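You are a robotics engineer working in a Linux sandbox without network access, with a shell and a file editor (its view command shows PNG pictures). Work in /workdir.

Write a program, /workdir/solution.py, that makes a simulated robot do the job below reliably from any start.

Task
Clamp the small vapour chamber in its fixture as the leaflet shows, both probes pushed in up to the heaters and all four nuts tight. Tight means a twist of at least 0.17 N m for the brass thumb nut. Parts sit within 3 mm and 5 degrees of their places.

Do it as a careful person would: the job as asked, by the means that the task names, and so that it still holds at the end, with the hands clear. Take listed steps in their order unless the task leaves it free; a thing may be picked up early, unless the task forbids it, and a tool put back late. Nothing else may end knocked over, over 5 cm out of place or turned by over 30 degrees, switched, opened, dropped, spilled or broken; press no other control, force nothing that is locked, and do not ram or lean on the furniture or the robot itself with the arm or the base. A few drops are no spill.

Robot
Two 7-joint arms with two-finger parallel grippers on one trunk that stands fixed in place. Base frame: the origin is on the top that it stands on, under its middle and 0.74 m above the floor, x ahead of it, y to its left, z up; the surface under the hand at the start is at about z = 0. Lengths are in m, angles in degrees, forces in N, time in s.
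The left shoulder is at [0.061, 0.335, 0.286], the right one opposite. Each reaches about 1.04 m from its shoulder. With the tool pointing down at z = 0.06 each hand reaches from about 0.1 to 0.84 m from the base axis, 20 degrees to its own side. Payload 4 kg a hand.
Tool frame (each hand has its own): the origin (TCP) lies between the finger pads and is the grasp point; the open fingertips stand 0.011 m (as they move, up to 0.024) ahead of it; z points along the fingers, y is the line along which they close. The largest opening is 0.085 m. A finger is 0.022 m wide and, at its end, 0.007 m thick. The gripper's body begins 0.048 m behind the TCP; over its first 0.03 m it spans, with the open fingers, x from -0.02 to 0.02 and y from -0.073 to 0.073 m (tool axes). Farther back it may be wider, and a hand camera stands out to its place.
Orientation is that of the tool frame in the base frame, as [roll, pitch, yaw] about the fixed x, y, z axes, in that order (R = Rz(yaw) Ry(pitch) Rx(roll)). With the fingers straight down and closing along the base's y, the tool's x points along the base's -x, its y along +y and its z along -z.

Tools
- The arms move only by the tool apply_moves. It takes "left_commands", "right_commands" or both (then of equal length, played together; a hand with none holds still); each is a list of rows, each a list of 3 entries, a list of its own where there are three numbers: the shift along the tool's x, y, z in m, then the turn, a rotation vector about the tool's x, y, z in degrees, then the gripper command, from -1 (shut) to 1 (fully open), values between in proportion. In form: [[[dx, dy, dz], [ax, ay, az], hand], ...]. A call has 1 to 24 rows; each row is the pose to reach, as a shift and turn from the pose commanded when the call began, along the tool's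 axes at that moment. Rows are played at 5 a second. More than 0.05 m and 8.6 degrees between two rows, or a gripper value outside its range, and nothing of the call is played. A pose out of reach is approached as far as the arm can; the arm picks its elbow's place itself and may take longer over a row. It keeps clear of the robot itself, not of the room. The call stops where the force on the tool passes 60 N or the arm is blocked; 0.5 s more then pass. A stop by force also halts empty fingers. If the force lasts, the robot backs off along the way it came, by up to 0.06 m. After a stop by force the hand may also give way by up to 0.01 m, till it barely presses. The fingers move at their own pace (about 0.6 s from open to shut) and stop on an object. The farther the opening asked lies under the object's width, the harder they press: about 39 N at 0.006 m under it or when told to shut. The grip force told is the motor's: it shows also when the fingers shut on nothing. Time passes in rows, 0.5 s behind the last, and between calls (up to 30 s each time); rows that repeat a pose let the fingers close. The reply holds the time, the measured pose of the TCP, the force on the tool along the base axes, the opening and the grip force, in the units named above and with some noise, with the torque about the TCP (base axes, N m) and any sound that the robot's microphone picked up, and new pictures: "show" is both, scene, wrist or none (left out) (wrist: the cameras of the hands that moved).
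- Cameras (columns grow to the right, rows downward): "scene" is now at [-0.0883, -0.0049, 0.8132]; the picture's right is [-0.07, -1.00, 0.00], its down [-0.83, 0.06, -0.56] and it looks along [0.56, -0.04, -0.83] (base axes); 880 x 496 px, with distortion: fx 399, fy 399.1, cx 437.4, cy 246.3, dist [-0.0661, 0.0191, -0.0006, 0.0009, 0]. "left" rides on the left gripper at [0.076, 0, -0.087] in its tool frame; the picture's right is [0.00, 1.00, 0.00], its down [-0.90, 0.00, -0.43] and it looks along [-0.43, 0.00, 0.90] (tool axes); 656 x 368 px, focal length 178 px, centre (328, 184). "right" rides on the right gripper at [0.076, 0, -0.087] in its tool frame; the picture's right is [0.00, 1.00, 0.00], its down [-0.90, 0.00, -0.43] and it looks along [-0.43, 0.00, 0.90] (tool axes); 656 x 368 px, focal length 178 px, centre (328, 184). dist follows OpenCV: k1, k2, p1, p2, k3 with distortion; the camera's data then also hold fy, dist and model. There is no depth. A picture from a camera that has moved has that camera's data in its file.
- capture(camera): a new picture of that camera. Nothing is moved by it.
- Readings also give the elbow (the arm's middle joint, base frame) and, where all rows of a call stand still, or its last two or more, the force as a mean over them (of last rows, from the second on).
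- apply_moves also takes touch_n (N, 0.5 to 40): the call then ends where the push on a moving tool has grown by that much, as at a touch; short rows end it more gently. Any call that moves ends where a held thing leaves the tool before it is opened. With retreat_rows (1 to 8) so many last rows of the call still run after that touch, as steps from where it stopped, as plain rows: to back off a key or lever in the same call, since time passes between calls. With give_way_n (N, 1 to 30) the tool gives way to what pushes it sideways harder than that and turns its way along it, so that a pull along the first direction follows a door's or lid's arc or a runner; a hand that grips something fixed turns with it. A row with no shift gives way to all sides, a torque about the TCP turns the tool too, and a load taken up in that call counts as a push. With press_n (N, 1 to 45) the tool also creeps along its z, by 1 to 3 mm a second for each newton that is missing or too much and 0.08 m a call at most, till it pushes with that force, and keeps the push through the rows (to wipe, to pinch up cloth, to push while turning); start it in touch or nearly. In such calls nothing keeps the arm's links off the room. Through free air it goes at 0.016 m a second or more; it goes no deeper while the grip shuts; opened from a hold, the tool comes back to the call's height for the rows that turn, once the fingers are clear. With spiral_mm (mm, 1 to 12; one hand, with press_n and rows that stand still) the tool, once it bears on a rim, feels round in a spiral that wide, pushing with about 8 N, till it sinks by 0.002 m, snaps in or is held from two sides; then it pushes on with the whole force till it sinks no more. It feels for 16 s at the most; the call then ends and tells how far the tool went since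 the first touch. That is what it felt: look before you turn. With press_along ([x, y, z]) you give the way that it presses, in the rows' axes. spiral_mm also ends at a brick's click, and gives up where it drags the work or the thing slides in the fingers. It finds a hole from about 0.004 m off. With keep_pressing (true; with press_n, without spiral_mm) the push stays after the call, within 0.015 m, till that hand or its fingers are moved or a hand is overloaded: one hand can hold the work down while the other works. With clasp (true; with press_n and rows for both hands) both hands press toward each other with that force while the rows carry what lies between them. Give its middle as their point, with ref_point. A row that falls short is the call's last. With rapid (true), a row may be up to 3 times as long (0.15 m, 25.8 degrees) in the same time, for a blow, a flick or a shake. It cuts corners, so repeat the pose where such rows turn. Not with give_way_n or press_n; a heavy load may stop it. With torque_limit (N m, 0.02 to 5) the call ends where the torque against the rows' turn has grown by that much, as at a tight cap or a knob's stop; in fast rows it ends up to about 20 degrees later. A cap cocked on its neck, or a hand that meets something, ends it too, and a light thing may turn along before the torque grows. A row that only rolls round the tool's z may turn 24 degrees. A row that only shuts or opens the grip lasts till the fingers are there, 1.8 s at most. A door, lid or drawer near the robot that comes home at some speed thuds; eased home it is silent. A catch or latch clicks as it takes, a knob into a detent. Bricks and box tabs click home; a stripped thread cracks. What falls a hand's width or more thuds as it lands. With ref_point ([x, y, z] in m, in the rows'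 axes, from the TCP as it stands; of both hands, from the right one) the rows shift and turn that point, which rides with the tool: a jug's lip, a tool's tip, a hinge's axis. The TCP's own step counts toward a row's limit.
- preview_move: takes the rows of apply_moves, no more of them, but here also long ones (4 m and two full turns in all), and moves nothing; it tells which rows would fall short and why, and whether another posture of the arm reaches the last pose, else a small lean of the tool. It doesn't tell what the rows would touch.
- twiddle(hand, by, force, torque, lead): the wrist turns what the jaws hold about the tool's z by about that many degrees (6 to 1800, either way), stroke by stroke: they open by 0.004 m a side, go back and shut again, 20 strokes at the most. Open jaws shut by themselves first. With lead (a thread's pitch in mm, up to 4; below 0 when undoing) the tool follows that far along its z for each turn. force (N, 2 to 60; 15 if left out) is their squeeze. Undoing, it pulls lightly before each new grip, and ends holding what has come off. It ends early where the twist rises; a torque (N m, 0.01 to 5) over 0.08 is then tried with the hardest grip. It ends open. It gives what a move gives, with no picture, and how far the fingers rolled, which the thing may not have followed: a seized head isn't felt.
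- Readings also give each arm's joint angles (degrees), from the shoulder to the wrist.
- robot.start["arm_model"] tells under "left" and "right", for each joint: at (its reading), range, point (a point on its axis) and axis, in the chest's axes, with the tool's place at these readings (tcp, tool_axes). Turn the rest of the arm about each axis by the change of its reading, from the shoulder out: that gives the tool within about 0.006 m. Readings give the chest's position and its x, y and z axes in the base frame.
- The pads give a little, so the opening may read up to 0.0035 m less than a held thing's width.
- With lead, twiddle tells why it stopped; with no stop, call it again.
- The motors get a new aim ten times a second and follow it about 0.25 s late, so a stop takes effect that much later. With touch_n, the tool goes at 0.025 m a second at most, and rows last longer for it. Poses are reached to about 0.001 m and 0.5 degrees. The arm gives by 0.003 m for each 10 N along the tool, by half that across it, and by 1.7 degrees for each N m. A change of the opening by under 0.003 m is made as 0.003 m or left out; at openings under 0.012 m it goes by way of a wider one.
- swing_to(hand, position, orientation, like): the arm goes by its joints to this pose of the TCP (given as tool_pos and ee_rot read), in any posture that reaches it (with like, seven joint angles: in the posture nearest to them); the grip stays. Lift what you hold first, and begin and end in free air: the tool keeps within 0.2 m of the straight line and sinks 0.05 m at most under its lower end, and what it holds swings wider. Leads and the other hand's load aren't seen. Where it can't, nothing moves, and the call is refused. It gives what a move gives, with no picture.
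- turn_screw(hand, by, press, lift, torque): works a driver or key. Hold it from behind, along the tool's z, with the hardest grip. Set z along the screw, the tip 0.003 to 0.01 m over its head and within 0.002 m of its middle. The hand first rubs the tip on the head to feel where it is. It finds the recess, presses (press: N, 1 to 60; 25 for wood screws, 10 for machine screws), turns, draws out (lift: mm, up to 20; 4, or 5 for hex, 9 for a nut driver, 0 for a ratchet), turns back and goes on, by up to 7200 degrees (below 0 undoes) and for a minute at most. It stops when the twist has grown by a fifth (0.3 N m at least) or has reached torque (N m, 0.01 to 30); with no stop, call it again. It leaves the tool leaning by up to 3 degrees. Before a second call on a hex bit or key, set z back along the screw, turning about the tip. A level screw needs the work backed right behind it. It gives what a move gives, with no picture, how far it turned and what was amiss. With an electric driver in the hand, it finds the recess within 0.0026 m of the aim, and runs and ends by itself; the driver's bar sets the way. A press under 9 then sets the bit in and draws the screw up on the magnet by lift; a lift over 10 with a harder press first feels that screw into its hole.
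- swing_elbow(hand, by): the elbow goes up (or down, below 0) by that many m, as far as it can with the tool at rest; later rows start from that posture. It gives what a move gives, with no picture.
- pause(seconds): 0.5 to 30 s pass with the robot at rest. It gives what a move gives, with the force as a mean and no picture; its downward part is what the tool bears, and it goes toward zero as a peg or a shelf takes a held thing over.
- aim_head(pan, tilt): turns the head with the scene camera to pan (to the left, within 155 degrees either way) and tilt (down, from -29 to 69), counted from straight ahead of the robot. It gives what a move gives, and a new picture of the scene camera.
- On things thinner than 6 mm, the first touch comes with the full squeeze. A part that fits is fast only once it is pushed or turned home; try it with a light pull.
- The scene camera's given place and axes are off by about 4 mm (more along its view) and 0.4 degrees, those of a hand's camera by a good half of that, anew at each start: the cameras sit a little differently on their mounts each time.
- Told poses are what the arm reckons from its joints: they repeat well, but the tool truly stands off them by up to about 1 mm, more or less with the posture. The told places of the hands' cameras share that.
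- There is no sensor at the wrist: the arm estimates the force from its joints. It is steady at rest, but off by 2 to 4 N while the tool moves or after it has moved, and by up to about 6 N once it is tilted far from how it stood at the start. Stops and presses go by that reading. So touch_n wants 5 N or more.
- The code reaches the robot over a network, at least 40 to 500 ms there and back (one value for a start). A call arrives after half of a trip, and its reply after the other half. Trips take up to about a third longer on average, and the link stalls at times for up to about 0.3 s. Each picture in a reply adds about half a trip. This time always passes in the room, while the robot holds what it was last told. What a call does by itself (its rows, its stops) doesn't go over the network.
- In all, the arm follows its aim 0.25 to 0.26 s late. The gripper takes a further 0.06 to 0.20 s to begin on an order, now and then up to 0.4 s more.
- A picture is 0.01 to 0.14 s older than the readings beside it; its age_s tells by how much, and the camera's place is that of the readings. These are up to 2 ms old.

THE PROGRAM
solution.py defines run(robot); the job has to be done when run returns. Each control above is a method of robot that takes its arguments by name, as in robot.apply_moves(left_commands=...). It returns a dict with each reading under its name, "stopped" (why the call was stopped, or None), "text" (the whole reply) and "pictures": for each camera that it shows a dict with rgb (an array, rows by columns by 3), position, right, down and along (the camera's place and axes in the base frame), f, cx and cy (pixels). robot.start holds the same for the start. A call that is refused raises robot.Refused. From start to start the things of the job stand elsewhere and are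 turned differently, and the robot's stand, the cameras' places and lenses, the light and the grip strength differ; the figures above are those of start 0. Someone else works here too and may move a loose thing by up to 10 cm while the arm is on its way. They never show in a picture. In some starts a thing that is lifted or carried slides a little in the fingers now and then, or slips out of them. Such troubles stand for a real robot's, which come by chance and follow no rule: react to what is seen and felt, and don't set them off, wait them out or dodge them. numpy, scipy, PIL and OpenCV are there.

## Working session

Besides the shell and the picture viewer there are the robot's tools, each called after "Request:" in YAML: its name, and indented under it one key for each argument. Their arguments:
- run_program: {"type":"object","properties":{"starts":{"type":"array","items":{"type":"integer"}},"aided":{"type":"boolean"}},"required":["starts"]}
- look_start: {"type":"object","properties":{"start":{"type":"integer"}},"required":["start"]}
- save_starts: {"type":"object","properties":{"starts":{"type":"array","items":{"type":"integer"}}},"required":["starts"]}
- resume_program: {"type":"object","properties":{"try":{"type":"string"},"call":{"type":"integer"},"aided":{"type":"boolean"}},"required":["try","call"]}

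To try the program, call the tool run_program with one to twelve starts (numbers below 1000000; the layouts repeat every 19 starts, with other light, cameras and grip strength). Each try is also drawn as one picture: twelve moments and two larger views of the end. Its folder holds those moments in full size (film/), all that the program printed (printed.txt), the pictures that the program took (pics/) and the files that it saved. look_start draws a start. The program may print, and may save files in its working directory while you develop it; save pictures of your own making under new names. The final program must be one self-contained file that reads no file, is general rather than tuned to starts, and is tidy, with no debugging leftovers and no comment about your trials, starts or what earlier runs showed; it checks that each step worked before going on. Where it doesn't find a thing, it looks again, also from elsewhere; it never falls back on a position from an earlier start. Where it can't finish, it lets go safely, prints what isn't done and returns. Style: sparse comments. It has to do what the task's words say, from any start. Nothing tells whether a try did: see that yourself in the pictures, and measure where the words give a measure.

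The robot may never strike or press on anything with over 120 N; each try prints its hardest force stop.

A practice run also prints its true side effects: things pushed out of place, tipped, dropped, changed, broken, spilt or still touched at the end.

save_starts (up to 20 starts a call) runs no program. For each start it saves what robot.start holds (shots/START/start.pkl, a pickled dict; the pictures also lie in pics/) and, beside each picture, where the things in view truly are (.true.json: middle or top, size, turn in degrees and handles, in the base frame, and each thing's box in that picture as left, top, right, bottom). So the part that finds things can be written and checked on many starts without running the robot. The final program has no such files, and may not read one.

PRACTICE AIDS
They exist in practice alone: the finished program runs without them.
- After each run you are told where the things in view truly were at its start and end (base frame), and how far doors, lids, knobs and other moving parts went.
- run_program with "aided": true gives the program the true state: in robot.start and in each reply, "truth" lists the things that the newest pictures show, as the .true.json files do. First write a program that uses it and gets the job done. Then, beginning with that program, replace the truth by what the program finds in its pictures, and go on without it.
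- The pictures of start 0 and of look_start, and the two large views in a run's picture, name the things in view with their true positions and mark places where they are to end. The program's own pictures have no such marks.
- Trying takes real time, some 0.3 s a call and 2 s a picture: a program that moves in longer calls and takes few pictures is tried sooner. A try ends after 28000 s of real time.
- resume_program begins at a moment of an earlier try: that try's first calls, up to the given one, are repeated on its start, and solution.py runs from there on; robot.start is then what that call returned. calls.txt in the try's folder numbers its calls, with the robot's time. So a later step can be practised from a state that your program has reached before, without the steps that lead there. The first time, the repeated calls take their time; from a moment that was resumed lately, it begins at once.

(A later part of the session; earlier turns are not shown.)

```bash
cd /workdir && cat src/a_geometry.py src/c_motion.py
```

```text
"""Builds the vapour chamber test stack in the order of its leaflet.

Lengths are in mm, angles in degrees, poses are 4x4 matrices in the base frame.
"""
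import collections
import contextlib
import copy
import functools
import itertools

import cv2
import numpy as np
from numpy.linalg import inv, norm
from scipy import ndimage
from scipy.spatial import ConvexHull
from scipy.spatial.transform import Rotation

# ---------------------------------------------------------------- geometry

X, Y, Z = np.eye(3)
CORNERS = np.array(list(itertools.product((-1.0, 1.0), repeat=3)))


def frame(x=0.0, y=0.0, z=0.0, yaw=0.0, pitch=0.0, roll=0.0):
    pose = np.eye(4)
    pose[:3, :3] = Rotation.from_euler("xyz", [roll, pitch, yaw], degrees=True).as_matrix()
    pose[:3, 3] = x, y, z
    return pose


def moved(pose, shift=(0, 0, 0), turn=(0, 0, 0)):
    """The pose shifted, and turned about its own origin, along the outer axes."""
    out = pose.copy()
    out[:3, :3] = cv2.Rodrigues(np.radians(turn, dtype=float))[0] @ pose[:3, :3]
    out[:3, 3] += shift
    return out


def at_height(pose, z):
    return moved(pose, Z * (z - pose[2, 3]))


def apply(pose, points):
    return np.asarray(points, float) @ pose[:3, :3].T + pose[:3, 3]


def turn_between(a, b):
    return Rotation.from_matrix(b[:3, :3] @ a[:3, :3].T).as_rotvec(degrees=True)


def distance(a, b):
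    return norm(a[:2, 3] - b[:2, 3])


def heading(vector):
    return np.degrees(np.arctan2(vector[1], vector[0]))


def yaw_of(pose):
    return heading(pose[:3, 1]) - 90


def tilt_of(pose):
    return np.degrees(np.arccos(min(1.0, abs(pose[2, 2]))))


def wrap(angle, period=360):
    return (angle + period / 2) % period - period / 2


def box(x, y, z):
    """A box from its ranges, as the matrix that maps the cube of side 2 onto it."""
    ranges = np.array([x, y, z], float)
    out = np.diag([*np.abs(ranges[:, 1] - ranges[:, 0]) / 2, 1])
    out[:3, 3] = ranges.mean(1)
    return out


def beam(a, b, width, depth):
    """A box from point a to point b; its width lies as nearly along x as it can."""
    along = np.subtract(b, a) / 2
    third = np.cross(along, X + 1e-6 * Y)
    third /= norm(third)
    out = np.eye(4)
    out[:3, :3] = np.c_[np.cross(third, along) / norm(along) * width / 2, along, third * depth / 2]
    out[:3, 3] = a + along
    return out


def corners(boxes):
    return np.einsum("nij,kj->nki", boxes[:, :3, :3], CORNERS) + boxes[:, None, :3, 3]


def gap(first, second):
    """A lower bound on the distance between two sets of boxes, by separating axes."""
    ends = [b[:, :3, :3].transpose(0, 2, 1) for b in (first, second)]
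    offsets = first[:, None, :3, 3] - second[None, :, :3, 3]
    spans = [np.abs(e).sum(1) for e in ends]
    rough = (np.abs(offsets) - spans[0][:, None] - spans[1][None]).max(2)
    i, j = np.nonzero(rough < 30)
    if not len(i):
        return 30.0
    a, b = ends[0][i], ends[1][j]
    axes = np.concatenate([a, b, np.cross(a[:, :, None], b[:, None]).reshape(-1, 9, 3) + 1e-6], 1)
    axes /= norm(axes, axis=2, keepdims=True)
    reach = np.abs(axes @ np.concatenate([a, b], 1).transpose(0, 2, 1)).sum(2)
    return min(30.0, (np.abs(axes @ offsets[i, j][:, :, None])[..., 0] - reach).max(1).min())


def hidden(points, eye, boxes):
    """Which of the points have a box between them and the eye."""
    if not len(boxes):
        return np.zeros(len(points), bool)
    back = inv(boxes)
    start = (back[:, :3, :3] @ eye + back[:, :3, 3])[:, :, None]
    way = back[:, :3, :3] @ (points - eye).T + 1e-9
    one, two = (-1 - start) / way, (1 - start) / way
    enter, leave = np.minimum(one, two).max(1), np.maximum(one, two).min(1)
    return ((enter < leave) & (enter < 1) & (enter > 0)).any(0)


# ---------------------------------------------------------------- models

def outline(x, y, cut=0.0):
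    return np.array([(sx * (x - a), sy * (y - b))
                     for sx, sy in ((1, 1), (-1, 1), (-1, -1), (1, -1))
                     for a, b in (((0, cut), (cut, 0))[::sx * sy] if cut else ((0, 0),))])


def circle(radius, sides=24):
    angles = np.arange(sides) * 2 * np.pi / sides
    return radius * np.c_[np.cos(angles), np.sin(angles)]


def level(points, z):
    return np.c_[points, np.full(len(points), z)]


def prism(points, low, high):
    return np.r_[level(points, low), level(points, high)]


def bevelled(x, y, z, bevel):
    return np.concatenate([CORNERS * (np.array([x, y, z]) - bevel + bevel * a) for a in (X, Y, Z)])


def hull_edges(body):
    """The edges of a convex body, each with the normals of its two faces."""
    hull = ConvexHull(body)
    normals = hull.equations[:, :3]
    return [(*body[np.delete(vertices, k)], normals[face], normals[other], 0)
            for face, (vertices, others) in enumerate(zip(hull.simplices, hull.neighbors))
            for k, other in enumerate(others) if other > face and normals[face] @ normals[other] < 0.9999]


class Shape:
    """Convex bodies, further lines that show on them, and boxes for the room that they take."""

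    def __init__(self, bodies, boxes, lines=(), screens=(), step=1.3):
        self.body = np.concatenate(bodies) if bodies else np.zeros((1, 3))
        self.half = np.abs(self.body).max(0)
        self.boxes, self.screens = (np.array(b).reshape(-1, 4, 4) for b in (boxes, screens))
        segments = [edge for body in bodies for edge in hull_edges(body)]
        for points, normal in lines:
            pairs = zip(points, np.roll(points, -1, 0)) if len(points) > 2 else [np.array(points, float)]
            segments += [(a, b, normal, 0 * normal, 1) for a, b in pairs]
        rows = []
        for a, b, first, second, drawn in segments:
            count = max(1, round(norm(b - a) / step))
            rows += [np.r_[a + (b - a) * (k + 0.5) / count, (b - a) / count, first, second, drawn]
                     for k in range(count)]
        self.points, self.steps, self.first, self.second, drawn = np.split(np.array(rows), [3, 6, 9, 12], 1)
        self.drawn = drawn[:, 0] > 0

    def edges(self, eye):
        """Points on the edges that show from the eye, and the short steps along them."""
        sight = eye - self.points
        first, second = (sight * self.first).sum(1), (sight * self.second).sum(1)
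        shown = np.where(self.drawn, first > 0.25 * norm(sight, axis=1), first * second < 0)
        shown &= ~hidden(self.points, eye, self.screens)
        return self.points[shown], self.steps[shown]


def rims(radii, z):
    return [(level(circle(radius, 24 if radius > 4 else 12), z), np.sign(z) * Z) for radius in radii]


STUDS = [(-28, 62), (28, -62), (28, 62), (-28, -62)]
PINS = [(-28, 33), (-28, -33), (28, 33), (28, -33), (-11, 43), (-11, -43)]
POCKETS = [20, -20]
PLATE_TOP, PIN_TOP, SHOULDER_TOP, STUD_TOP = 12, 47.5, 45, 88
PROBE_TIP = 64
FINS = box((-40, 40), (-25, 25), (4, 28))
SIDES = [frame(yaw=a) for a in (0, 90, 180, 270)]

# Each part has its origin in the middle of its body, x along it and z up.
# A heater is a copper cube on a white base, a nut a knurled head on a hub.
SHAPES = {
    "cradle": Shape([prism(outline(40, 25), -9, 9)], [box((-40, 40), (-25, 25), (-9, 9))],
                    [(level(outline(10.25, 10.25) + (x, 0), 9), Z) for x in POCKETS]),
    "heater": Shape([bevelled(10, 10, 11.5, 1)], [box((-10, 10), (-10, 10), (-11.5, 11.5))],
                    [(level(outline(9.5, 9.5), 11), Z)]
                    + [(apply(side, [(10, -9, -8.5), (10, 9, -8.5)]), side[:3, 0]) for side in SIDES]),
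    "probe": Shape([bevelled(16, 8, 8, 1.5)], [box((-16, 16), (-8, 8), (-8, 8)), box((16, PROBE_TIP), (-2, 2), (-2, 2))],
                   [(np.array([(22, y, 0), (PROBE_TIP - 1, y, 0)]), Z) for y in (1.2, -1.2)],
                   [box((-16, 16), (-6, 6), (-6, 6))]),
    "chamber": Shape([prism(outline(40, 25, 5), -1, 1)], [box((-40, 40), (-25, 25), (-2.25, 2.25)), box((40, 54), (10, 14), (-2, 2))],
                     [(level(outline(11.5, 3.7) - (0, 16), 2.2), Z)]
                     + [(np.array([(41, y, 0), (53, y, 0)]), up) for y in (10.5, 13.5) for up in (Z, -Z)]),
    "sink": Shape([prism(outline(75, 40), -4, 4)], [box((-75, 75), (-40, 40), (-4, 4)), FINS], screens=[FINS]),
    "sleeve": Shape([prism(circle(8), -13, 13)], [box((-8, 8), (-8, 8), (-13, 13))], rims((8, 3.5), 13) + rims((8, 3.5), -13)),
    "nut": Shape([np.r_[prism(circle(12.4), -3.5, 7.3), level(circle(11.3), 8.5)], prism(circle(7), -8.5, -3.5)],
                 [box((-12.4, 12.4), (-12.4, 12.4), (-3.5, 8.5)), box((-7, 7), (-7, 7), (-8.5, -3.5))],
                 rims((11.6, 3.2), 8.5) + rims((7, 3.2), -8.5) + rims((12.2,), -3.55),
                 [frame(yaw=a) @ box((-11.3, 11.3), (-4.6, 4.6), (-3.4, 7.3)) for a in (0, 45, 90, 135)]
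                 + [frame(yaw=a) @ box((-4.8, 4.8), (-4.8, 4.8), (-8.3, 0)) for a in (0, 45)]),
}
NEEDED = {"cradle": 1, "heater": 2, "probe": 2, "chamber": 1, "sink": 1, "sleeve": 4, "nut": 4}
SYMMETRY = {"cradle": 180, "heater": 90, "probe": 360, "chamber": 360, "sink": 180, "sleeve": 0, "nut": 0}

# The rolls at which a part can rest on a level surface.
STANCES = {"cradle": (0, 90, 180), "heater": (0, 90, 180), "probe": (0,), "chamber": (0, 180), "sink": (0, 180),
           "sleeve": (0, 90), "nut": (0, 42, 90, 180)}


@functools.cache
def symmetries(kind):
    rolls = {"probe": (0, 90, 180, 270), "sleeve": (0, 180)}.get(kind, (0,))
    return np.array([frame(roll=b) @ frame(yaw=a) for a in range(0, 360, SYMMETRY[kind] or 15) for b in rolls])


def twins(kind, pose):
    """The poses in which a part looks the same."""
    return pose @ symmetries(kind)


def nearest_twin(kind, pose, other):
    return max(twins(kind, pose), key=lambda twin: (twin[:3, :3] * other[:3, :3]).sum())


def rest_height(kind, pose):
    """How high the middle of a part that is turned like this lies over what bears it."""
    points = corners(SHAPES[kind].boxes).reshape(-1, 3) if SYMMETRY[kind] else SHAPES[kind].body
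    return -(points @ pose[2, :3]).min()


def resting(kind, pose):
    return any((twins(kind, frame(roll=roll))[:, 2, :3] @ pose[2, :3]).max() > 0.999 for roll in STANCES[kind])


# The fixture has its origin on the bench amid the studs, x toward its back.
POSTS = ([(spot, 6.5, PLATE_TOP, SHOULDER_TOP) for spot in STUDS] + [(spot, 2.6, SHOULDER_TOP, STUD_TOP) for spot in STUDS]
         + [(spot, 2.5, PLATE_TOP, PIN_TOP) for spot in PINS])


def post_boxes(scale):
    return [box((x - scale * r, x + scale * r), (y - scale * r, y + scale * r), z) for (x, y), r, *z in POSTS]


PLATE = Shape([prism(outline(73.65, 88.65) - (23, 0), PLATE_TOP - 0.01, PLATE_TOP)]
              + [prism(circle(r, 16) + spot, low, high) for spot, r, low, high in POSTS],
              [box((-98, 52), (-90, 90), (0, PLATE_TOP)), box((-35, -11), (-114, 114), (0, 5))] + post_boxes(1),
              screens=post_boxes(0.65), step=2.5)

# The chamber's rest is bolted down to the left of the fixture.
REST_TOP = 14
REST = frame(10, 200) @ np.array([box((-12, 12), (-57, 57), (0, 2)), box((-15, 15), (-35, 35), (0, 3))]
                                 + [box((-15, 15), (s * 26, s * 31), (0, REST_TOP)) for s in (1, -1)]
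                                 + [box((-4, 4), (s * 42, s * 50), (0, 4.5)) for s in (1, -1)])

# The bench ends this far to either side of the fixture, and other things may stand next to it.
BENCH_EDGE = 600
BESIDE = np.array([box((-600, 900), (s * BENCH_EDGE, s * 1200), (0, 210)) for s in (1, -1)])

# The leaflet has its origin in the middle of its foot, x toward its back.
SHEET = np.array([(0, -210, 3), (0, 210, 3), (188, 210, 263), (188, -210, 263)], float)
LEAFLET = Shape([np.r_[SHEET, SHEET + (1, 0, -1)]],
                [frame(yaw=90) @ beam((0, -5, 0), (0, -193, 260), 420, 12), box((110, 600), (-210, 210), (0, 140)),
                 box((185, 600), (-240, 240), (0, 190))], step=8)


# ---------------------------------------------------------------- arms

DOWN = np.diag([-1.0, 1, -1, 1])
CAMERA = frame(75.7, 0, -86.3) @ frame(pitch=-25.5) @ frame(yaw=90)
WIDEST = 85
SAFE_HEIGHT = 370
UPPER_ARM, FOREARM, WRIST = 421, 314, 309.5
TRUNK = np.array([box((-70, 45), (-35, 35), (0, 900)), box((-55, 55), (-50, 50), (0, 25))])
PALM = [box((-38, 38), (-38, 38), (-130, -66)), box((-45, 45), (-45, 45), (-WRIST - 40, -130)),
        box((38, 106), (-23, 23), (-124, -78)), box((-58, -38), (-25, 25), (-128, -78)),
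        box((38, 90), (-48, 48), (-192, -133))]


class Trouble(Exception):
    """A step did not go as it should."""


def tool(x, y, z, yaw, pitch=0.0):
    return frame(x, y, z, yaw, -pitch) @ DOWN


def backed(pose, by):
    return pose @ frame(z=-by)


def tips(width):
    """How far the fingertips stand ahead of the TCP."""
    return np.sqrt(57.15 ** 2 - (width / 2 - 5.4) ** 2) - 32.7


@functools.lru_cache(maxsize=32)
def hand(width):
    """The gripper as boxes in the tool frame; the first two are the pads."""
    half, tip = width / 2, tips(width)
    finger = [(11, half, half + 7.5, tip - 38, tip), (9, half + 7.5, half + 15, tip - 38, tip - 5),
              (19, half, half + 31, tip - 58, tip - 38)]
    return np.array([box((-x, x), (s * a, s * b), (top, end)) for x, a, b, top, end in finger for s in (1, -1)]
                    + [box((-20, 20), (-max(63, half + 31), max(63, half + 31)), (-90, min(-48, tip - 58)))] + PALM)


def pad_edges(width):
    """The edges of the open pads that stand out in a hand's own picture."""
    tip = tips(width) + 0.6
    ends = [((-10.8, 0, -33), (-10.8, 0, -3)), ((-8, 0, 0), (8.5, 0, 0)), ((10.6, 1.6, -33), (10.6, 1.6, -3)),
            ((10.6, 0.7, 0), (10.6, 6, 0)), ((10.6, 2.2, -36.9), (10.6, 6, -36.9))]
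    return Shape([], [], [(np.add(e, (0, width / 2, tip)) * (1, s, 1), X) for e in ends for s in (1, -1)])


def blend(a, b, share, spin=0.0):
    """The pose that share of the way from a to b, with so many degrees of the way as a turn about the upright."""
    rest = turn_between(a, moved(b, turn=-spin * Z))
    return moved(moved(a, share * (b - a)[:3, 3], share * rest), turn=share * spin * Z)


def between(a, b, step=45.0, spin=0.0):
    """Poses on the straight way from a to b, a row apart."""
    turn = abs(spin) + norm(turn_between(a, moved(b, turn=-spin * Z)))
    count = int(max(1, np.ceil(norm((b - a)[:3, 3]) / step), np.ceil(turn / 8)))
    return [blend(a, b, k / count, spin) for k in range(1, count + 1)]


class Arm:
    """One arm. It keeps the commanded pose, since rows count from that."""

    def __init__(self, robot, side):
        self.robot, self.side = robot, side
        self.sign = 1 if side == "left" else -1
        self.shoulder = 1000 * np.add(robot.start["arm_model"][side]["point"][1], robot.start["chest position"])
        self.column = frame(*self.shoulder)[None] @ box((-48, 48), (-48, 48), (-self.shoulder[2], 50))
        self.home = tool(430, self.sign * 560, SAFE_HEIGHT, self.sign * 210)
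        self.mounts, self.shunned = [], []
        self.load, self.holding = NO_BOXES, 0
        self.read(robot.start)
        self.aim, self.opening = self.pose, min(WIDEST, self.width)

    def read(self, reply):
        roll, pitch, yaw = reply[f"{self.side}_ee_rot"]
        self.pose = frame(*np.multiply(reply[f"{self.side}_tool_pos"], 1000), yaw, pitch, roll)
        self.width = 1000 * reply[f"{self.side}_gripper_width"]
        self.force = np.array(reply[f"{self.side}_force"])
        self.joints = np.array(reply[f"{self.side}_joint angles"])
        self.elbow = np.multiply(reply[f"{self.side}_elbow"], 1000)
        self.reply = reply

    def rows(self, poses):
        grip = float(np.clip(2 * self.opening / WIDEST - 1, -1, 1))
        rows, turn = [], np.zeros(3)
        for step in inv(self.aim) @ np.array(poses):
            short = turn_between(np.eye(4), step)
            turn = min(short, short * (1 - 360 / max(norm(short), 1e-9)), key=lambda t: norm(t - turn))
            rows.append([(step[:3, 3] / 1000).tolist(), turn.tolist(), grip])
        return {f"{self.side}_commands": rows}

    def play(self, poses, **options):
        """Goes through the poses and tells whether it got to the last."""
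        for first in range(0, len(poses), 20):
            some = poses[first:first + 20]
            self.read(self.robot.apply_moves(**self.rows(some), **options))
            off = norm(self.pose[:3, 3] - some[-1][:3, 3]) > 8 or norm(turn_between(self.pose, some[-1])) > 3
            if self.reply["stopped"] or off or "press_n" in options:
                self.aim = self.pose
                return False
            self.aim = some[-1]
        return True

    def move(self, pose, step=45.0, **options):
        return self.play(between(self.aim, pose, step) + [pose], **options)

    def settle(self, pose, within=0.4):
        """Goes to a pose in free air, works off what is left of the way, and counts from there."""
        if norm((pose - self.aim)[:3, 3]) > 0.1:
            self.move(pose, 20)
        for _ in range(3):
            off, turn = (pose - self.pose)[:3, 3], turn_between(self.pose, pose)
            if norm(off * (1, 1, 0.6)) > within or norm(turn) > 0.5:
                share = np.clip(1 - 0.3 / (norm(off) + 1e-9), 0.6, 1)
                self.move(moved(self.aim, share * off, turn * (norm(turn) > 0.5)))
        self.aim = pose

    def feel(self, goal, force, near=1.0):
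        """Goes toward the goal till it is near or a touch has stopped it twice in one place."""
        for _ in range(5):
            start = self.pose[:3, 3]
            if self.move(goal, 4, touch_n=force) or min(norm(self.pose[:3, 3] - start) / 0.8,
                                                        norm((goal - self.pose)[:3, 3]) / near) < 1:
                break

    def check_load(self):
        if self.holding and (self.width < self.holding - 7 or "left the tool" in str(self.reply["stopped"])):
            self.load, self.holding = NO_BOXES, 0
            raise Trouble("the part has slipped out of the fingers")

    def swing(self, pose):
        like = [-self.sign * heading(pose[:3, 3] - self.shoulder), 20, 0, 95, 0, 65, self.sign * (180 - self.roll(pose))]
        angles = Rotation.from_matrix(pose[:3, :3]).as_euler("xyz", degrees=True)
        try:
            self.read(self.robot.swing_to(hand=self.side, position=(pose[:3, 3] / 1000).tolist(), orientation=angles.tolist(), like=like))
        except self.robot.Refused:
            return
        self.aim = self.pose

    def twiddle(self, by, torque):
        """Turns a nut clockwise and tells whether the twist rose to the torque."""
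        self.read(self.robot.twiddle(hand=self.side, by=by, lead=1.0, torque=torque))
        self.aim, self.opening = self.pose, self.width
        return "rose to the torque" in self.reply["text"]

    def grip(self, opening):
        self.opening = opening
        self.play([self.aim] * 2)

    def look(self):
        """A picture from the hand. With the fingers wide open it also shows how the camera sits on its mount."""
        view = View(self.robot.capture(camera=self.side)["pictures"][self.side])
        view.tool = view.pose @ inv(CAMERA)
        view.tool[:3, 3] = self.pose[:3, 3]
        if self.width > WIDEST - 0.3 and len(self.mounts) < 7:
            pads, view.pose = pad_edges(self.width), CAMERA
            shifts = np.concatenate([lattice(6, 0.5) + z * Z for z in range(-8, 9)]) @ CAMERA[:3, :3].T
            seen = fit(pads, best_match(pads, [np.eye(4)], shifts, view), [view], (3, 3, 3, 0, 0, 0), 1.5)
            self.mounts += [-seen[:3, 3]] * (support(pads, seen, view) > 0.5)
        view.pose = view.tool @ moved(CAMERA, np.median(self.mounts, 0) if self.mounts else 0)
        view.screens = view.tool @ hand(self.width)[:7]
        return view

    def links(self, pose):
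        """The elbow, at its highest, and the wrist for a pose of the tool."""
        wrist = apply(pose, -WRIST * Z)
        span = norm(wrist - self.shoulder)
        along = (wrist - self.shoulder) / span
        up = Z - along * along[2] - 1e-3 * X
        middle = np.clip((span ** 2 + UPPER_ARM ** 2 - FOREARM ** 2) / (2 * span), -UPPER_ARM, UPPER_ARM)
        return self.shoulder + middle * along + np.sqrt(UPPER_ARM ** 2 - middle ** 2) * up / norm(up), wrist

    def slack(self, pose):
        """How far, in mm or degrees, a pose lies within the arm's reach."""
        elbow, wrist = self.links(pose)
        span = norm(wrist - self.shoulder)
        bend = np.degrees(np.arccos(np.clip((wrist - elbow) @ pose[:3, 2] / FOREARM, -1, 1)))
        outward = (wrist - self.shoulder)[:2]
        lean = (elbow - self.shoulder)[:2] @ outward / norm(outward)
        slack = min(span - 255, 726 - span, 3 * (113 - bend), lean - 55)
        return min(slack, 3 * (gap(self.limbs(pose), TRUNK) - 5)) if slack > -50 else slack

    def limbs(self, pose):
        elbow, wrist = self.links(pose)
        return np.array([beam(self.shoulder, elbow, 95, 95), beam(elbow, wrist, 85, 85)])

    def roll(self, pose):
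        """About where the last joint stands for a pose, from 0 to 360 over its range."""
        return (yaw_of(pose) - heading(apply(pose, -WRIST * Z) - self.shoulder)) % 360

    def spin(self, a, b):
        """The turn about the upright from pose a to pose b that keeps the last joint within its range."""
        start = self.roll(a) + 360 * round((180 - self.sign * self.joints[6] - self.roll(a)) / 360)
        swing = wrap(heading(apply(b, -WRIST * Z) - self.shoulder) - heading(apply(a, -WRIST * Z) - self.shoulder))
        return self.roll(b) - start + swing

    def reaches(self, poses):
        """Whether the robot's own preview passes these poses."""
        for count in (24, 12, 6):
            some = poses[::-max(1, -(-len(poses) // count))][::-1]
            try:
                return f"{self.side} hand would fall short" not in self.robot.preview_move(**self.rows(some))
            except self.robot.Refused:
                continue
        return False
```

```bash
cd /workdir && cat src/d_plan.py src/e_bench.py
```

```text
# ---------------------------------------------------------------- planning

# How a part is held to be fitted: the hand's yaw on it, where the fingertips go, and the width between them.
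GRIPS = {
    "cradle": [(0, (0, 0, -4), 50), (90, (0, 0, -4), 80)],
    "heater": [(0, (x, 0, 4.5), 20) for x in (0, 2.5, -2.5)],
    "probe": [(180, (0, 0, -5), 16), (0, (0, 0, -5), 16)],
    "chamber": [(0, (0, 0, -1.8), 50), (180, (0, 0, -1.8), 50), (90, (0, -2.5, -1.8), 80), (-90, (0, -2.5, -1.8), 80)],
    "sink": [(0, (0, 0, 10), 50), (90, (0, 0, 10), 80)],
    "sleeve": [(0, (0, 0, 0), 16)],
    "nut": [(0, (0, 0, -3), 25)],
}
STAND_OFF = 48
LIFT = 10
STEEPEST = 64


class Grasp:
    """A way to hold a part: offset is the tool's pose in the part's frame."""

    def __init__(self, kind, yaw, spot, width, pitch=0.0, roll=0.0):
        self.width, self.cost = width, 0.0
        self.opening = min(WIDEST, width + 10)
        self.release = min(WIDEST, width + 5)
        low = spot[2] - 11 * abs(np.sin(np.radians(pitch)))
        bottom = {"chamber": -1.8, "sink": 7}.get(kind, 2 - SHAPES[kind].half[2])
        lift = max(0, bottom - low) * (abs(pitch) < STEEPEST and not roll)
        self.offset = frame(roll=roll) @ backed(tool(*(spot + lift * Z), yaw, pitch), tips(width))


def fine_grasps(kind):
    return [Grasp(kind, *grip, pitch) for pitch in ((0,) if kind == "nut" else (0, 12, -12)) for grip in GRIPS[kind]]


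@functools.cache
def rough_grasps(kind):
    """All the ways to hold a part well enough to put it somewhere else."""
    shape, grasps = SHAPES[kind], {}
    sides = {(yaw, spot[1], width, 0) for yaw, spot, width in GRIPS[kind]}
    sides |= {(yaw, 0, 25, 0) for yaw in (20, -20) if kind == "heater"}
    sides |= {(0, 0, 2 * shape.half[2], 90)} if kind in ("heater", "sleeve", "nut") else set()
    for (yaw, y, width, roll), pitch in itertools.product(sorted(sides), [*range(-180, 180, 15), 8, -8]):
        flats = FINS if kind == "sink" else shape.boxes[0]
        if not SYMMETRY[kind]:
            flats = np.diag([5, 5, shape.half[2], 1]) if roll else flats @ np.diag([0.2, 0.2, 1, 1])
        pad = lattice(1, 0.1, 11 * X, 15 * Z) + (tips(width) - 15) * Z
        axes = tool(0, 0, 0, yaw, pitch)[:3, :3]
        for back, aside in itertools.product((-6, 0, 4, 8, 16, 28), (0, 0.4, -0.4)):
            spot = flats[:3, 3] + y * Y + axes @ (aside * shape.half[:2].min(), 0, -back)
            grasp = Grasp(kind, yaw, spot, width, pitch, roll)
            touch = apply(grasp.offset, pad)
            touch = touch[(np.abs(apply(inv(flats), touch)) < 1).all(1)]
            if len(touch) >= 8 and gap(grasp.offset @ hand(grasp.opening), shape.boxes[:1 + (kind == "sink")]) > 1:
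                grasp.cost = 100 / (len(touch) + 6) + norm(touch.mean(0) - flats[:3, 3]) / 8 + 4 * (yaw % 90 > 0)
                grasps[grasp.offset.round().tobytes()] = grasp
    return list(grasps.values())


def slant(poses):
    """How far tools lean from pointing straight down; infinite beyond what will do over a bench."""
    angle = np.degrees(np.arccos(np.clip(-poses[..., 2, 2], -1, 1)))
    return np.where(angle < STEEPEST, angle, np.inf)


def clearance(arm, pose, opening, room, load=NO_BOXES):
    """The room left around the hand and its load; none if the arm's links come near anything."""
    boxes = pose @ hand(opening)
    heights = corners(boxes)[..., 2]
    if heights.min() < -0.8 or gap(arm.limbs(pose), room) < 8:
        return -1.0
    return min(gap(np.r_[boxes, pose @ load], np.r_[room, TRUNK, arm.column]), heights[4:].min())


def strain(arm, pose, opening, room):
    """The cost of working at a pose and coming there along the tool; infinite where that is not possible."""
    if slant(pose) == np.inf or arm.slack(pose) < 0:
        return np.inf
    slack, free = min(arm.slack(pose), arm.slack(backed(pose, STAND_OFF))), np.inf
    for by in (0, 0.5, 1):
        free = min(free, clearance(arm, backed(pose, by * STAND_OFF), opening, room))
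        if slack < 0 or free < 0.3:
            return np.inf
    setbacks = sum(2 + 6 * (norm(turn_between(pose, p)) < 25) for p in arm.shunned if distance(pose, p) < 60)
    return (slant(pose) / 8 + 12 / (free + 1) + 60 / (slack + 10) + max(0.0, abs(arm.roll(pose) - 180) - 130) / 20
            + max(0.0, -arm.sign * pose[1, 3] / 100) + setbacks)


def options(arm, kind, pose, grasp, opening, room):
    """The feasible ways to have a part at that pose in that grasp, as (cost, twin pose)."""
    costs = [(strain(arm, twin @ grasp.offset, opening, room), twin) for twin in twins(kind, pose)]
    return [c for c in costs if c[0] < np.inf]


def vantages(arm, spot, height, sight, room):
    """Tool poses from which the hand's camera has a spot in that line of sight, the easiest first."""
    poses = []
    for pitch, yaw in itertools.product((0, 20, -20, 40), range(0, 360, 20)):
        pose = tool(0, 0, 0, yaw, pitch)
        line = pose[:3, :3] @ (*sight, 1)
        pose[:3, 3] = spot + line * height / line[2] - pose[:3, :3] @ CAMERA[:3, 3]
        if arm.slack(pose) > 0 and clearance(arm, pose, WIDEST, room) > 18:
            cost = abs(pitch) / 5 + 60 / (arm.slack(pose) + 10) + abs(arm.roll(pose) - 180) / 100
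            poses.append((cost + abs(wrap(yaw - yaw_of(arm.aim))) / 80, pose))
    return [pose for _, pose in sorted(poses, key=lambda p: p[0])]


def track(arm, start, stops, goal, step):
    """Poses from start to goal by way of the stops; the tool has done its turning before the last stretch."""
    points = np.array([start[:2, 3], *stops, goal[:2, 3]])
    marks = np.r_[0, np.cumsum(norm(np.diff(points, axis=0), axis=1) + 0.01)]
    turned, spin = max(marks[-1] - 110, 0.3 * marks[-1]), arm.spin(start, goal)
    poses, share = [start], 0.0
    for mark in np.union1d(marks[1:], turned):
        before, share = share, min(1.0, mark / turned)
        pose = blend(start, goal, share, spin)
        pose[:2, 3] = [np.interp(mark, marks, p) for p in points.T]
        pose[2, 3] = np.interp(mark, marks[[0, -1]], (start[2, 3], goal[2, 3]))
        poses += between(poses[-1], pose, step, (share - before) * spin)
    return poses


def flight(arm, start, stops, goal, opening, load, room):
    """A track raised just enough to clear everything, and its cost.

    A load is kept low and over bare mat, where a fall does least harm.
    """
    step, margin, floor = (22, 10, LIFT) if len(load) else (40, 18, 45)
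    poses = track(arm, start, stops, goal, step)
    least = min(0, arm.slack(start), arm.slack(goal)) - 5
    ends = [(max(clearance(arm, moved(end, up * Z), opening, room, load) for up in (0, 20, 40)), end) for end in (start, goal)]
    body = np.r_[hand(opening), load]
    heights, lowest = [], []
    for pose in poses:
        lowest.append(pose[2, 3] + floor - corners(pose @ body)[..., 2].min())
        z = lowest[-1] if len(load) else max(lowest[-1], pose[2, 3])
        while z > lowest[-1] + 25 and arm.slack(at_height(pose, z + 25)) < least:
            z -= 25
        needed = min([margin] + [free - 1 + 0.1 * distance(pose, end) for free, end in ends])
        while (free := clearance(arm, at_height(pose, z), opening, room, load)) < needed:
            z += max(3, needed - free, (z - lowest[-1]) / 8)
            if z > SAFE_HEIGHT + 60:
                return np.inf, None
        if arm.slack(at_height(pose, z)) < least:
            return np.inf, None
        heights.append(z)
    count = np.arange(len(poses))
    heights = (heights - step * np.maximum(0, np.abs(count - count[:, None]) - 1) * 1.5).max(1)
    poses = [start] + [at_height(p, z) for p, z in zip(poses, heights)] + [goal]
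    if min(arm.slack(p) for p in poses) < least:
        return np.inf, None
    over = [len(load) and gap(moved(p, (low - z - floor + 2) * Z) @ load, room) < 8 for p, z, low in zip(poses[1:], heights, lowest)]
    lengths = norm(np.diff([p[:3, 3] for p in poses], axis=0), axis=1)
    risks = 1 + (heights - lowest) / 20 + 4 * np.array(over)
    rows = [p for a, b in zip(poses, poses[1:]) if not np.allclose(a, b, atol=0.01) for p in between(a, b, step + 8)]
    return lengths @ np.r_[risks, risks[-1]], rows + [goal]


def routes(arm, start, goal, opening, load, room):
    """Ways through free air from start to goal, the best first."""
    a, b = start[:2, 3], goal[:2, 3]
    gates = list(b + circle(150, 8))
    vias = list((a + b) / 2 + circle(60 + 0.25 * norm(b - a), 8))
    vias += [p for p in arm.shoulder[:2] + circle(430, 12) if p[0] > arm.shoulder[0] + 100]
    choices = [(p,) for p in gates + vias] + list(itertools.product(vias, gates))
    choices = [()] + sorted(choices, key=lambda stops: norm(np.diff([a, *stops, b], axis=0), axis=1).sum() + 60 * len(stops))
    batch = 24 if len(load) else 1
    for first in range(0, 72, batch):
        found = [flight(arm, start, stops, goal, opening, load, room) for stops in choices[first:first + batch]]
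        yield from (rows for cost, rows in sorted(found, key=lambda f: f[0]) if rows)


# ---------------------------------------------------------------- the bench

class Step:
    """A part's seat in the fixture, how far it goes in from which side, and how much of that is thread."""

    def __init__(self, name, kind, seat, depth, way=Z, thread=0.0):
        self.name, self.kind, self.seat, self.depth, self.way, self.thread = name, kind, seat, depth, way, thread


STEPS = ([Step("cradle", "cradle", frame(0, 0, 21, 90), 35.5)]
         + [Step(f"heater {n}", "heater", frame(0, y, 29.5), 12) for n, y in enumerate(POCKETS, 1)]
         + [Step(f"probe {n}", "probe", frame(-73.5, y, 20.3), 16, -X) for n, y in enumerate(POCKETS, 1)]
         + [Step("chamber", "chamber", frame(0, 0, 43.25, -90), 6.5), Step("heat sink", "sink", frame(0, 0, 49, 90), 43)]
         + [Step(f"sleeve {n}", "sleeve", frame(x, y, 66), 35) for n, (x, y) in enumerate(STUDS, 1)]
         + [Step(f"nut {n}", "nut", frame(x, y, 87.5), 9, thread=6.5) for n, (x, y) in enumerate(STUDS, 1)])


class Bench:
    """What is known of the bench: the fixture, the leaflet, the loose parts and the steps that are done."""

    def __init__(self, fixture, leaflet, columns):
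        self.fixture, self.leaflet, self.columns = fixture, leaflet, columns
        self.loose, self.done, self.duds, self.views = [], [], [], []

    def open_steps(self, kind=None):
        return [step for step in STEPS if step not in self.done and kind in (None, step.kind)]

    def seat(self, step):
        return self.fixture @ step.seat

    def way(self, step):
        return self.fixture[:3, :3] @ step.way

    def fitted(self, steps):
        return np.concatenate([NO_BOXES] + [self.seat(step) @ SHAPES[step.kind].boxes for step in steps])

    def room(self, without=None):
        parts = [p for kind in NEEDED for n, p in enumerate(self.candidates(kind))
                 if p is not without and (p.sure or p.score > 0.25 and n < len(self.open_steps(kind)))]
        return np.concatenate([self.fixture @ np.r_[PLATE.boxes, REST, BESIDE], self.fitted(self.done),
                               self.leaflet @ LEAFLET.boxes] + [p.boxes for p in parts])

    def on_fixture(self, spots, margin=0.0):
        x, y, _ = np.moveaxis(np.abs(apply(inv(self.fixture @ frame(-23)), spots)), -1, 0)
        return (x < 75 + margin) & (y < 90 + margin) | (x < 14) & (y < 116)

    def on_bench(self, spots):
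        """Whether spots lie on the bench, before the leaflet and clear of the robot."""
        x, y, _ = np.moveaxis(apply(inv(self.leaflet), spots), -1, 0)
        behind = (x > 210) | (x > 20) & (abs(y) < 205)
        x, y, _ = np.moveaxis(apply(inv(self.fixture), spots), -1, 0)
        apart = norm(spots[..., None, :2] - self.columns, axis=-1).min(-1)
        return ~behind & (x > -440) & (abs(y) < BENCH_EDGE - 15) & (apart > 62)

    def open_mat(self, spot):
        return self.on_bench(spot) and not self.on_fixture(spot)

    def ground(self, spots):
        """How high the things reach that a part at these spots may lie on."""
        return np.select([self.on_fixture(spots, 20), self.on_bench(spots)], [STUD_TOP, 20], -np.inf)

    def note(self, view):
        """Brings the list of loose parts up to date with a picture, and tells which of them it shows."""
        known = view.cover(np.r_[view.screens, self.fixture @ PLATE.boxes[:2], self.fixture @ REST[:1]]) > 0
        view = view.behind(self.fixture @ PLATE.boxes[:1], self.fitted(self.done), self.leaflet @ LEAFLET.boxes[:1])
        self.views = self.views[-11:] + [view]
        found = [seen_again(p, view) for p in self.loose
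                 if view.sees(p.spot[None])[0] and view.pixel(p.spot) < CLOSE and not self.on_fixture(p.spot, 15)]
        for kind in NEEDED:
            for spot, yaw in proposals(view, kind, known & (COLOUR[kind] in ("pale", "black"))) if self.open_steps(kind) else ():
                if self.open_mat(spot) and view.pixel(spot) < 3.5 and view.sees(spot[None] * (1, 1, 2))[0]:
                    found.append(recognise(kind, spot, yaw, view))
        found = sifted(p for p in found if p.studied or p.kind == "chamber" or gap(p.boxes[:1], self.fixture @ REST) > -1)
        self.loose = [old for old in self.loose if not old.gone(view)
                      and not any(old.overlaps(new) and new.merit + 0.1 > old.merit for new in found)]
        self.loose += [new for new in found if not any(new.overlaps(old) for old in self.loose)]
        return found

    def add(self, part):
        self.forget(part)
        self.loose.append(part)

    def forget(self, part):
        self.loose = [p for p in self.loose if not p.overlaps(part) or p.kind != part.kind and p.sure]

    def trust(self, part):
        return part.merit - 0.3 * sum(kind == part.kind and norm(spot - part.spot) < 30 for kind, spot in self.duds)

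    def candidates(self, kind):
        """The loose parts of a kind, the surest first."""
        return sorted((p for p in self.loose if p.kind == kind), key=lambda p: -self.trust(p))

    def strays(self):
        """The parts that lie astray on the fixture, the topmost first."""
        parts = [p for p in self.loose if p.studied and self.on_fixture(p.spot, 15) and self.trust(p) > 0]
        return sorted(parts, key=lambda p: -p.spot[2])

    def standing_out(self, part, step):
        """How far a part that has entered a seat still stands out of it; None if it has not entered."""
        seat, way = self.seat(step), self.way(step)
        offset = part.spot - seat[:3, 3]
        out = offset @ way
        turn = norm(turn_between(nearest_twin(part.kind, part.pose, seat), seat))
        entered = part.kind == step.kind and turn < (7 if SYMMETRY[part.kind] else 12) and norm(offset - out * way) < 2.5
        return out if entered and -3 < out < step.depth + 1 else None

    def study(self, kind, spot, views):
        """The part of this kind that the views show near a spot, apart from the things that are known."""
        parts = [p for other in NEEDED for p in self.candidates(other)[:len(self.open_steps(other)) - (other == kind)]
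                 if p.sure and (other != kind or p.on_mat and norm(p.spot - spot) > 15)]
        things = [(p.boxes, p.kind) for p in parts] + [(self.fitted([step]), step.kind) for step in self.done]
        things = [(boxes, "shiny" if other in SHINY else COLOUR[other]) for boxes, other in things]
        things += [(self.fixture @ PLATE.boxes[:2], "pale"), (self.fixture @ np.r_[PLATE.screens, REST], "shiny"),
                   (self.leaflet @ LEAFLET.boxes[:1], "shiny"), (TRUNK, "shiny")]
        boxes, looks = np.concatenate([boxes for boxes, _ in things]), [look for boxes, look in things for _ in boxes]
        blots = [blot(kind, view, boxes, looks) for view in views]
        screens = self.fitted(self.done), self.fixture @ np.r_[PLATE.boxes[:1], PLATE.screens], self.leaflet @ LEAFLET.boxes[:1]
        seats = [moved(self.seat(step), out * self.way(step)) for step in self.open_steps(kind) for out in np.arange(0, step.depth, 2.5)]
        return study(kind, spot, [view.behind(*screens) for view in views], blots, seats * int(self.on_fixture(spot, 60)),
                     np.r_[boxes, self.fixture[None] @ box((-900, 900), (-900, 900), (-50, 0))], self.ground)

    def sits(self, step, views):
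        """Whether pictures show the part in its seat; None if they cannot tell."""
        seat, shape = self.seat(step), SHAPES[step.kind]
        later = self.fitted(s for s in self.done if STEPS.index(s) > STEPS.index(step))
        views = [view.behind(later, *(part.boxes for part in self.strays())) for view in views]
        views = [view for view in views if view.sees(upper_face(step.kind, seat)).mean() > 0.6]
        if not views:
            return None
        pose = fit(shape, seat, views, (1.5, 1.5, 1.5 * (len(views) > 1), 0, 0, 1.5), 2)
        edges = max(support(shape, pose, view) for view in views)
        colour = np.mean([coloured(step.kind, pose, view) for view in views])
        cradle = np.mean([view.has("red", upper_face(step.kind, pose)).mean() for view in views]) > 0.7
        return bool(edges > (0.5 if step.kind == "sleeve" else 0.3) and colour > 0.55 and norm((pose - seat)[:3, 3]) < 3.8
                    and not (cradle and step.kind == "heater"))

    def free_spots(self, part):
        """Spots of bare mat where a part can be set down, those on its way to the fixture first."""
        room, size = self.room(part), norm(part.shape.half[:2]) + 25
        spots = [apply(self.fixture, s) for s in lattice(360, 30) - 23 * X if -200 < s[0] < 100]
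        for spot in sorted(spots, key=lambda s: norm(s - part.spot) + 1.3 * norm(s - self.fixture[:3, 3])):
            rim = spot + level(np.r_[circle(size, 12), circle(size / 2, 6)], 0)
            if (self.open_mat(spot) and gap(frame(*spot)[None] @ box((-size, size), (-size, size), (0, 30)), room) > 5
                    and any((view.sees(rim) & view.has("mat", rim)).mean() > 0.9 for view in self.views)):
                yield spot
```

```bash
cd /workdir && sed -n 1,290p src/f_job.py
```

```text
# ---------------------------------------------------------------- the job

TWIST = 0.3
PATIENCE = 36
DETOUR = 10
STUDY_SIGHTS = ((-0.25, 0), (0.1, 0.65), (-0.3, -0.7))


class Plan:
    """An arm takes a part from pick to place: the seat of the step, or without a step a spot on the mat."""

    def __init__(self, cost, arm, part, grasp, pick, place, step=None):
        self.cost, self.arm, self.part, self.grasp = cost, arm, part, grasp
        self.pick, self.place, self.step = pick, place, step
        self.held = inv(grasp.offset)
        self.entered, self.route = False, []


class Job:
    def __init__(self, robot):
        self.robot = robot
        self.arms = [Arm(robot, side) for side in ("left", "right")]
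        self.active, self.bench = None, None
        self.fixtures = {}
        self.disturbed, self.taken_up = False, 0.0

    # ------------------------------------------------------------ getting about

    def room(self, arm, without=None):
        other = self.arms[arm is self.arms[0]]
        pose = other.home if other is self.active else other.aim
        boxes = np.r_[pose @ hand(WIDEST), other.limbs(pose), other.column]
        return np.r_[boxes, self.bench.room(without)] if self.bench else boxes

    def route(self, arm, start, goal, opening, load, without=None):
        """A way that is free and that the robot's own preview passes."""
        found = routes(arm, start, goal, opening, load, self.room(arm, without))
        return next((poses for poses in itertools.islice(found, 5) if arm.reaches(poses)), None)

    def go(self, arm, goal, route=None):
        """Takes an arm through free air to a pose. The other arm goes home first."""
        if self.active not in (arm, None):
            self.park()
        self.active = arm
        if arm in self.fixtures:
            self.bench.fixture = self.fixtures[arm]
        route = route or self.route(arm, arm.aim, goal, round(arm.holding or arm.opening), arm.load)
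        if route is None and not arm.holding and self.straighten(arm):
            route = self.route(arm, arm.aim, goal, round(arm.opening), NO_BOXES)
        arrived = route is not None and arm.play(route)
        arm.check_load()
        if not arrived:
            arm.shunned.append(goal)
            raise Trouble(f"the {arm.side} arm " + ("was stopped on its way" if route else "finds no way"))
        if norm((arm.aim - arm.pose)[:3, 3]) > 1.5:
            arm.settle(goal, 1)

    def straighten(self, arm):
        """Rises above everything and swings home into a plain posture."""
        outward = arm.aim[:2, 3] - arm.shoulder[:2]
        above = tool(*(arm.shoulder[:2] + 460 * outward / norm(outward)), SAFE_HEIGHT, yaw_of(arm.aim))
        for high in (arm.home, above, at_height(arm.aim, SAFE_HEIGHT)):
            route = self.route(arm, arm.aim, high, round(arm.opening), NO_BOXES)
            if route and arm.play(route):
                arm.swing(arm.home)
                return True
        return False

    def park(self):
        arm = self.active
        if arm:
            self.go(arm, arm.home)
            if arm.joints[1] < 0 or max(abs(arm.joints[2]), abs(arm.joints[4])) > 60:
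                arm.swing(arm.home)
        self.active = None

    # ------------------------------------------------------------ looking

    def scene(self, pan=None, tilt=None):
        self.park()
        reply = self.robot.capture(camera="scene") if pan is None else self.robot.aim_head(pan=pan, tilt=tilt)
        return View(reply["pictures"]["scene"], np.concatenate([arm.pose @ hand(WIDEST) for arm in self.arms]))

    def look_at(self, arm, spot, height, sight=STUDY_SIGHTS[0], unlike=()):
        """A picture of a spot from so high above it, with the hand turned otherwise than in the given views."""
        poses = [pose for pose in vantages(arm, spot, height, sight, self.room(arm))
                 if all(abs(wrap(yaw_of(pose) - yaw_of(view.tool))) > 75 for view in unlike)]
        arm.opening = WIDEST
        for pose in poses[:9:3]:
            with contextlib.suppress(Trouble):
                self.go(arm, pose)
                return arm.look()
        raise Trouble(f"the {arm.side} hand cannot look there")

    def views_of(self, spot, height, sights):
        """Pictures of a spot along these lines of sight, by whichever hand gets there."""
        for arm in sorted(self.arms, key=lambda a: abs(norm((a.shoulder - spot)[:2]) - 480) - 120 * (a is self.active)):
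            views = []
            for sight in sights:
                with contextlib.suppress(Trouble):
                    views.append(self.look_at(arm, spot, height, sight))
            if len(views) >= min(2, len(sights)):
                return views
        return []

    def survey(self):
        for arm in self.arms:
            arm.move(at_height(arm.aim, SAFE_HEIGHT))
        for arm in self.arms:
            self.go(arm, arm.home)
        for aim in ((), (0, 60), (-35, 55), (35, 55), (0, 42)):
            scene = self.scene(*aim)
            poses, sure = find_fixture(scene)
            if sure > 0.45:
                break
        else:
            raise Trouble("the fixture is not to be seen")
        leaflets = [find_leaflet(scene, pose) for pose in poses]
        front = int(leaflets[1][1] > leaflets[0][1])
        self.bench = Bench(poses[front], leaflets[front][0], [(0, 0)] + [arm.shoulder[:2] for arm in self.arms])
        self.bench.note(scene)
        for arm in self.arms:
            self.gauge(arm)

    def gauge(self, arm):
        """Measures the fixture with this arm's own camera, from three sides."""
        pose, views = self.bench.fixture, []
        for height in (300, 220, 220):
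            views.append(self.look_at(arm, apply(pose, -23 * X), height, unlike=views))
            if len(views) == 1:
                guesses = [pose @ frame(yaw=a) for a in (-3, -1.5, 0, 1.5, 3)]
                pose = fit(PLATE, best_match(PLATE, guesses, lattice(30, 2), views[0]), views)
        pose = fit(PLATE, pose, views, (3, 3, 1, 0, 0, 2), reach=2)
        if min(support(PLATE, pose, view) for view in views) < 0.45:
            raise Trouble("the fixture cannot be measured")
        self.bench.fixture = self.fixtures[arm] = pose
        self.bench.leaflet = fit(LEAFLET, self.bench.leaflet, views, (10, 10, 0, 0, 0, 2), reach=6)
        for view in views:
            self.bench.note(view)

    def glance(self, spot, height=260):
        for view in self.views_of(spot * (1, 1, 0), height, STUDY_SIGHTS[:1]):
            self.bench.note(view)

    def locate(self, kind, spot):
        """Studies from several sides where a part lies near a spot, and how."""
        bench, best, views = self.bench, Part(kind, frame(), 0.25), []
        for _ in range(2):
            fresh = self.views_of(np.r_[spot[:2], 40 * bench.on_fixture(spot, 40)], 170 + norm(SHAPES[kind].half), STUDY_SIGHTS)
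            views += fresh
            part = bench.study(kind, spot, fresh) if fresh else None
            if part is None or part.score < 0.15:
                break
            best = part if part.score > best.score - 0.1 * best.studied else best
            if norm((part.spot - spot)[:2]) < 70:
                break
            spot = part.spot
        if best.studied:
            bench.add(best)
            if best.score > 0.45:
                bench.duds = [(other, where) for other, where in bench.duds if norm(where - best.spot) > 30]
            for step in bench.open_steps(kind):
                out = bench.standing_out(best, step)
                if out is not None and out < 1.3 and best.score > 0.4 and not step.thread:
                    bench.forget(best)
                    bench.done.append(step)
        for view in views:
            bench.note(view)

    def follow(self, clue):
        """Looks closely at what may be a part, and takes it for none if it still does not show as one."""
        bench = self.bench
        for look, *where in ((self.glance, clue.spot, 200), (self.locate, clue.kind, clue.spot)):
            look(*where)
            merits = [p.merit for p in bench.candidates(clue.kind) if p.overlaps(clue)]
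            if not merits or max(merits) > 0.15:
                return
        bench.duds += [(clue.kind, clue.spot)] * 2

    def search(self, kind, last=None):
        """The loose parts of a kind; looks further and further afield till one is known."""
        bench, wanted = self.bench, len(self.bench.open_steps(kind))
        looks = [(self.glance, last, 280)] if last is not None else []
        looks += [(lambda *aim: bench.note(self.scene(*aim)), *aim) for aim in ((0, 60), (-35, 62), (35, 62), (0, 45))]
        spots = [apply(bench.fixture, (x, y, 0)) for y in (330, -330, 0) for x in (-200, 100)]
        spots = [spot for spot in spots if bench.open_mat(spot)]
        looks += [(self.glance, spot) for spot in spots]
        looks += [(self.locate, kind, spot) for spot in [apply(bench.fixture, -23 * X)] + spots]
        for look, *where in looks + [(lambda: None,)]:
            for clue in bench.candidates(kind)[:4]:
                if clue in bench.loose and -0.35 < bench.trust(clue) <= bench.trust(bench.candidates(kind)[0]) < 0.15:
                    self.follow(clue)
            parts = [p for p in bench.candidates(kind) if bench.trust(p) >= 0.15]
            if parts or len(bench.open_steps(kind)) < wanted:
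                return parts[:len(bench.open_steps(kind))]
            look(*where)
        bench.duds = []
        raise Trouble(f"no {kind} is to be found")

    def audit(self):
        """Looks whether all that was fitted is still in its seat, and where the rest has gone."""
        bench = self.bench
        views = self.views_of(apply(bench.fixture, (-23, 0, 40)), 200, STUDY_SIGHTS)
        for step in [step for step in bench.done[::-1] if bench.sits(step, views) is False]:
            print(f"The {step.name} is not seen in its seat.")
            bench.done.remove(step)
            self.locate(step.kind, bench.seat(step)[:3, 3])
        self.disturbed = False

    # ------------------------------------------------------------ planning

    def plan(self, part, step):
        """The best way to seat a part, or else to set it down where it can be taken anew."""
        plan = None
        for other in self.bench.open_steps(step.kind):
            if (out := self.bench.standing_out(part, other)) is not None:
                plan = self.plan_on(part, other, out)
        if plan is None and part.kind == step.kind and part.upright and part.on_mat:
            plan = self.plan_direct(part, step, fine_grasps(part.kind), part)
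        if plan and plan.cost < DETOUR + 6:
            return plan
        relay = self.plan_relay(part)
        return relay if plan is None or relay and relay.cost + DETOUR / 2 < plan.cost else plan

    def plan_direct(self, part, step, grasps, without):
        plans = []
        for arm, grasp in itertools.product(self.arms, grasps):
            room = self.room(arm, without)
            picks = options(arm, part.kind, part.pose, grasp, grasp.opening, room)
            puts = options(arm, part.kind, self.bench.seat(step), grasp, grasp.release, room) if picks else []
            for (a, pick), (b, place) in itertools.product(picks, puts):
                spin = abs(arm.roll(pick @ grasp.offset) - arm.roll(place @ grasp.offset))
                plans.append(Plan(a + b + spin / 200 + (arm is not self.active), arm, part, grasp, pick, place, step))
        return min(plans, key=lambda p: p.cost, default=None)

    def plan_on(self, part, step, out):
        """A way to take hold of a part that has entered its seat, to bring it home."""
        shift = out * self.bench.way(step)
        plans = [Plan(cost + (arm is not self.active), arm, part, grasp, pick, moved(pick, -shift), step)
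                 for arm, grasp in itertools.product(self.arms, fine_grasps(part.kind))
                 for cost, pick in options(arm, part.kind, moved(self.bench.seat(step), shift), grasp, grasp.release, self.room(arm, part))]
        for plan in plans:
            plan.entered = True
        return min(plans, key=lambda p: p.cost, default=None)

    def places(self, part, stance):
        """Poses on the mat for a part in that stance; upright ones are such that it can be fitted from there."""
        step = self.bench.open_steps(part.kind)[0]
        upright = stance[2, 2] > 0.99
        for spot in itertools.islice(self.bench.free_spots(part), 0, 60, 4):
            for yaw in range(0, SYMMETRY[part.kind] or 1 if upright else 360, 45):
                place = frame(*spot, yaw) @ frame(z=rest_height(part.kind, stance)) @ stance
                if not upright or self.plan_direct(Part(part.kind, place), step, fine_grasps(part.kind)[:2], part):
                    yield place

    def plan_relay(self, part):
        """A way to move a part to a better spot: upright if that can be done in one go, or else nearer to that."""
        kind, best = part.kind, None
        halfway = [frame(roll=90)] if kind in ("heater", "sleeve", "nut") else [frame(pitch=a) for a in (60, -60) if part.pose[2, 2] < 0]
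        for stance in [np.eye(4)] + halfway:
            places = list(itertools.islice(self.places(part, stance), 16))
            ways = [(grasp.cost + (lean + slant(twins(kind, stance) @ grasp.offset).min()) / 8, grasp, pick)
                    for grasp in rough_grasps(kind)
                    for pick, lean in zip(twins(kind, part.pose), slant(twins(kind, part.pose) @ grasp.offset))]
            rooms = {arm: self.room(arm, part) for arm in self.arms}
            for least, grasp, pick in sorted((w for w in ways if w[0] < np.inf), key=lambda w: w[0]):
                if best and best.cost < least + 8:
                    break
                for arm, room in rooms.items():
                    cost = grasp.cost + strain(arm, pick @ grasp.offset, grasp.opening, room) + (arm is not self.active)
                    if cost < (best.cost - 2 if best else np.inf):
                        put, place = self.best_place(arm, part, pick, grasp, places)
                        if cost + put < (best.cost if best else np.inf):
                            best = Plan(cost + put, arm, part, grasp, pick, place)
            if best:
                return best
        return None

    def best_place(self, arm, part, pick, grasp, places):
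        room, roll, found = self.room(arm, part), arm.roll(pick @ grasp.offset), []
        for n, place in enumerate(places):
            found += [(cost + n / 8 + abs(arm.roll(twin @ grasp.offset) - roll) / 100, twin)
                      for cost, twin in options(arm, part.kind, place, grasp, grasp.opening, room)]
            if len(found) > 6:
                break
        return min(found, key=lambda f: f[0], default=(np.inf, None))

    def hover(self, plan):
```

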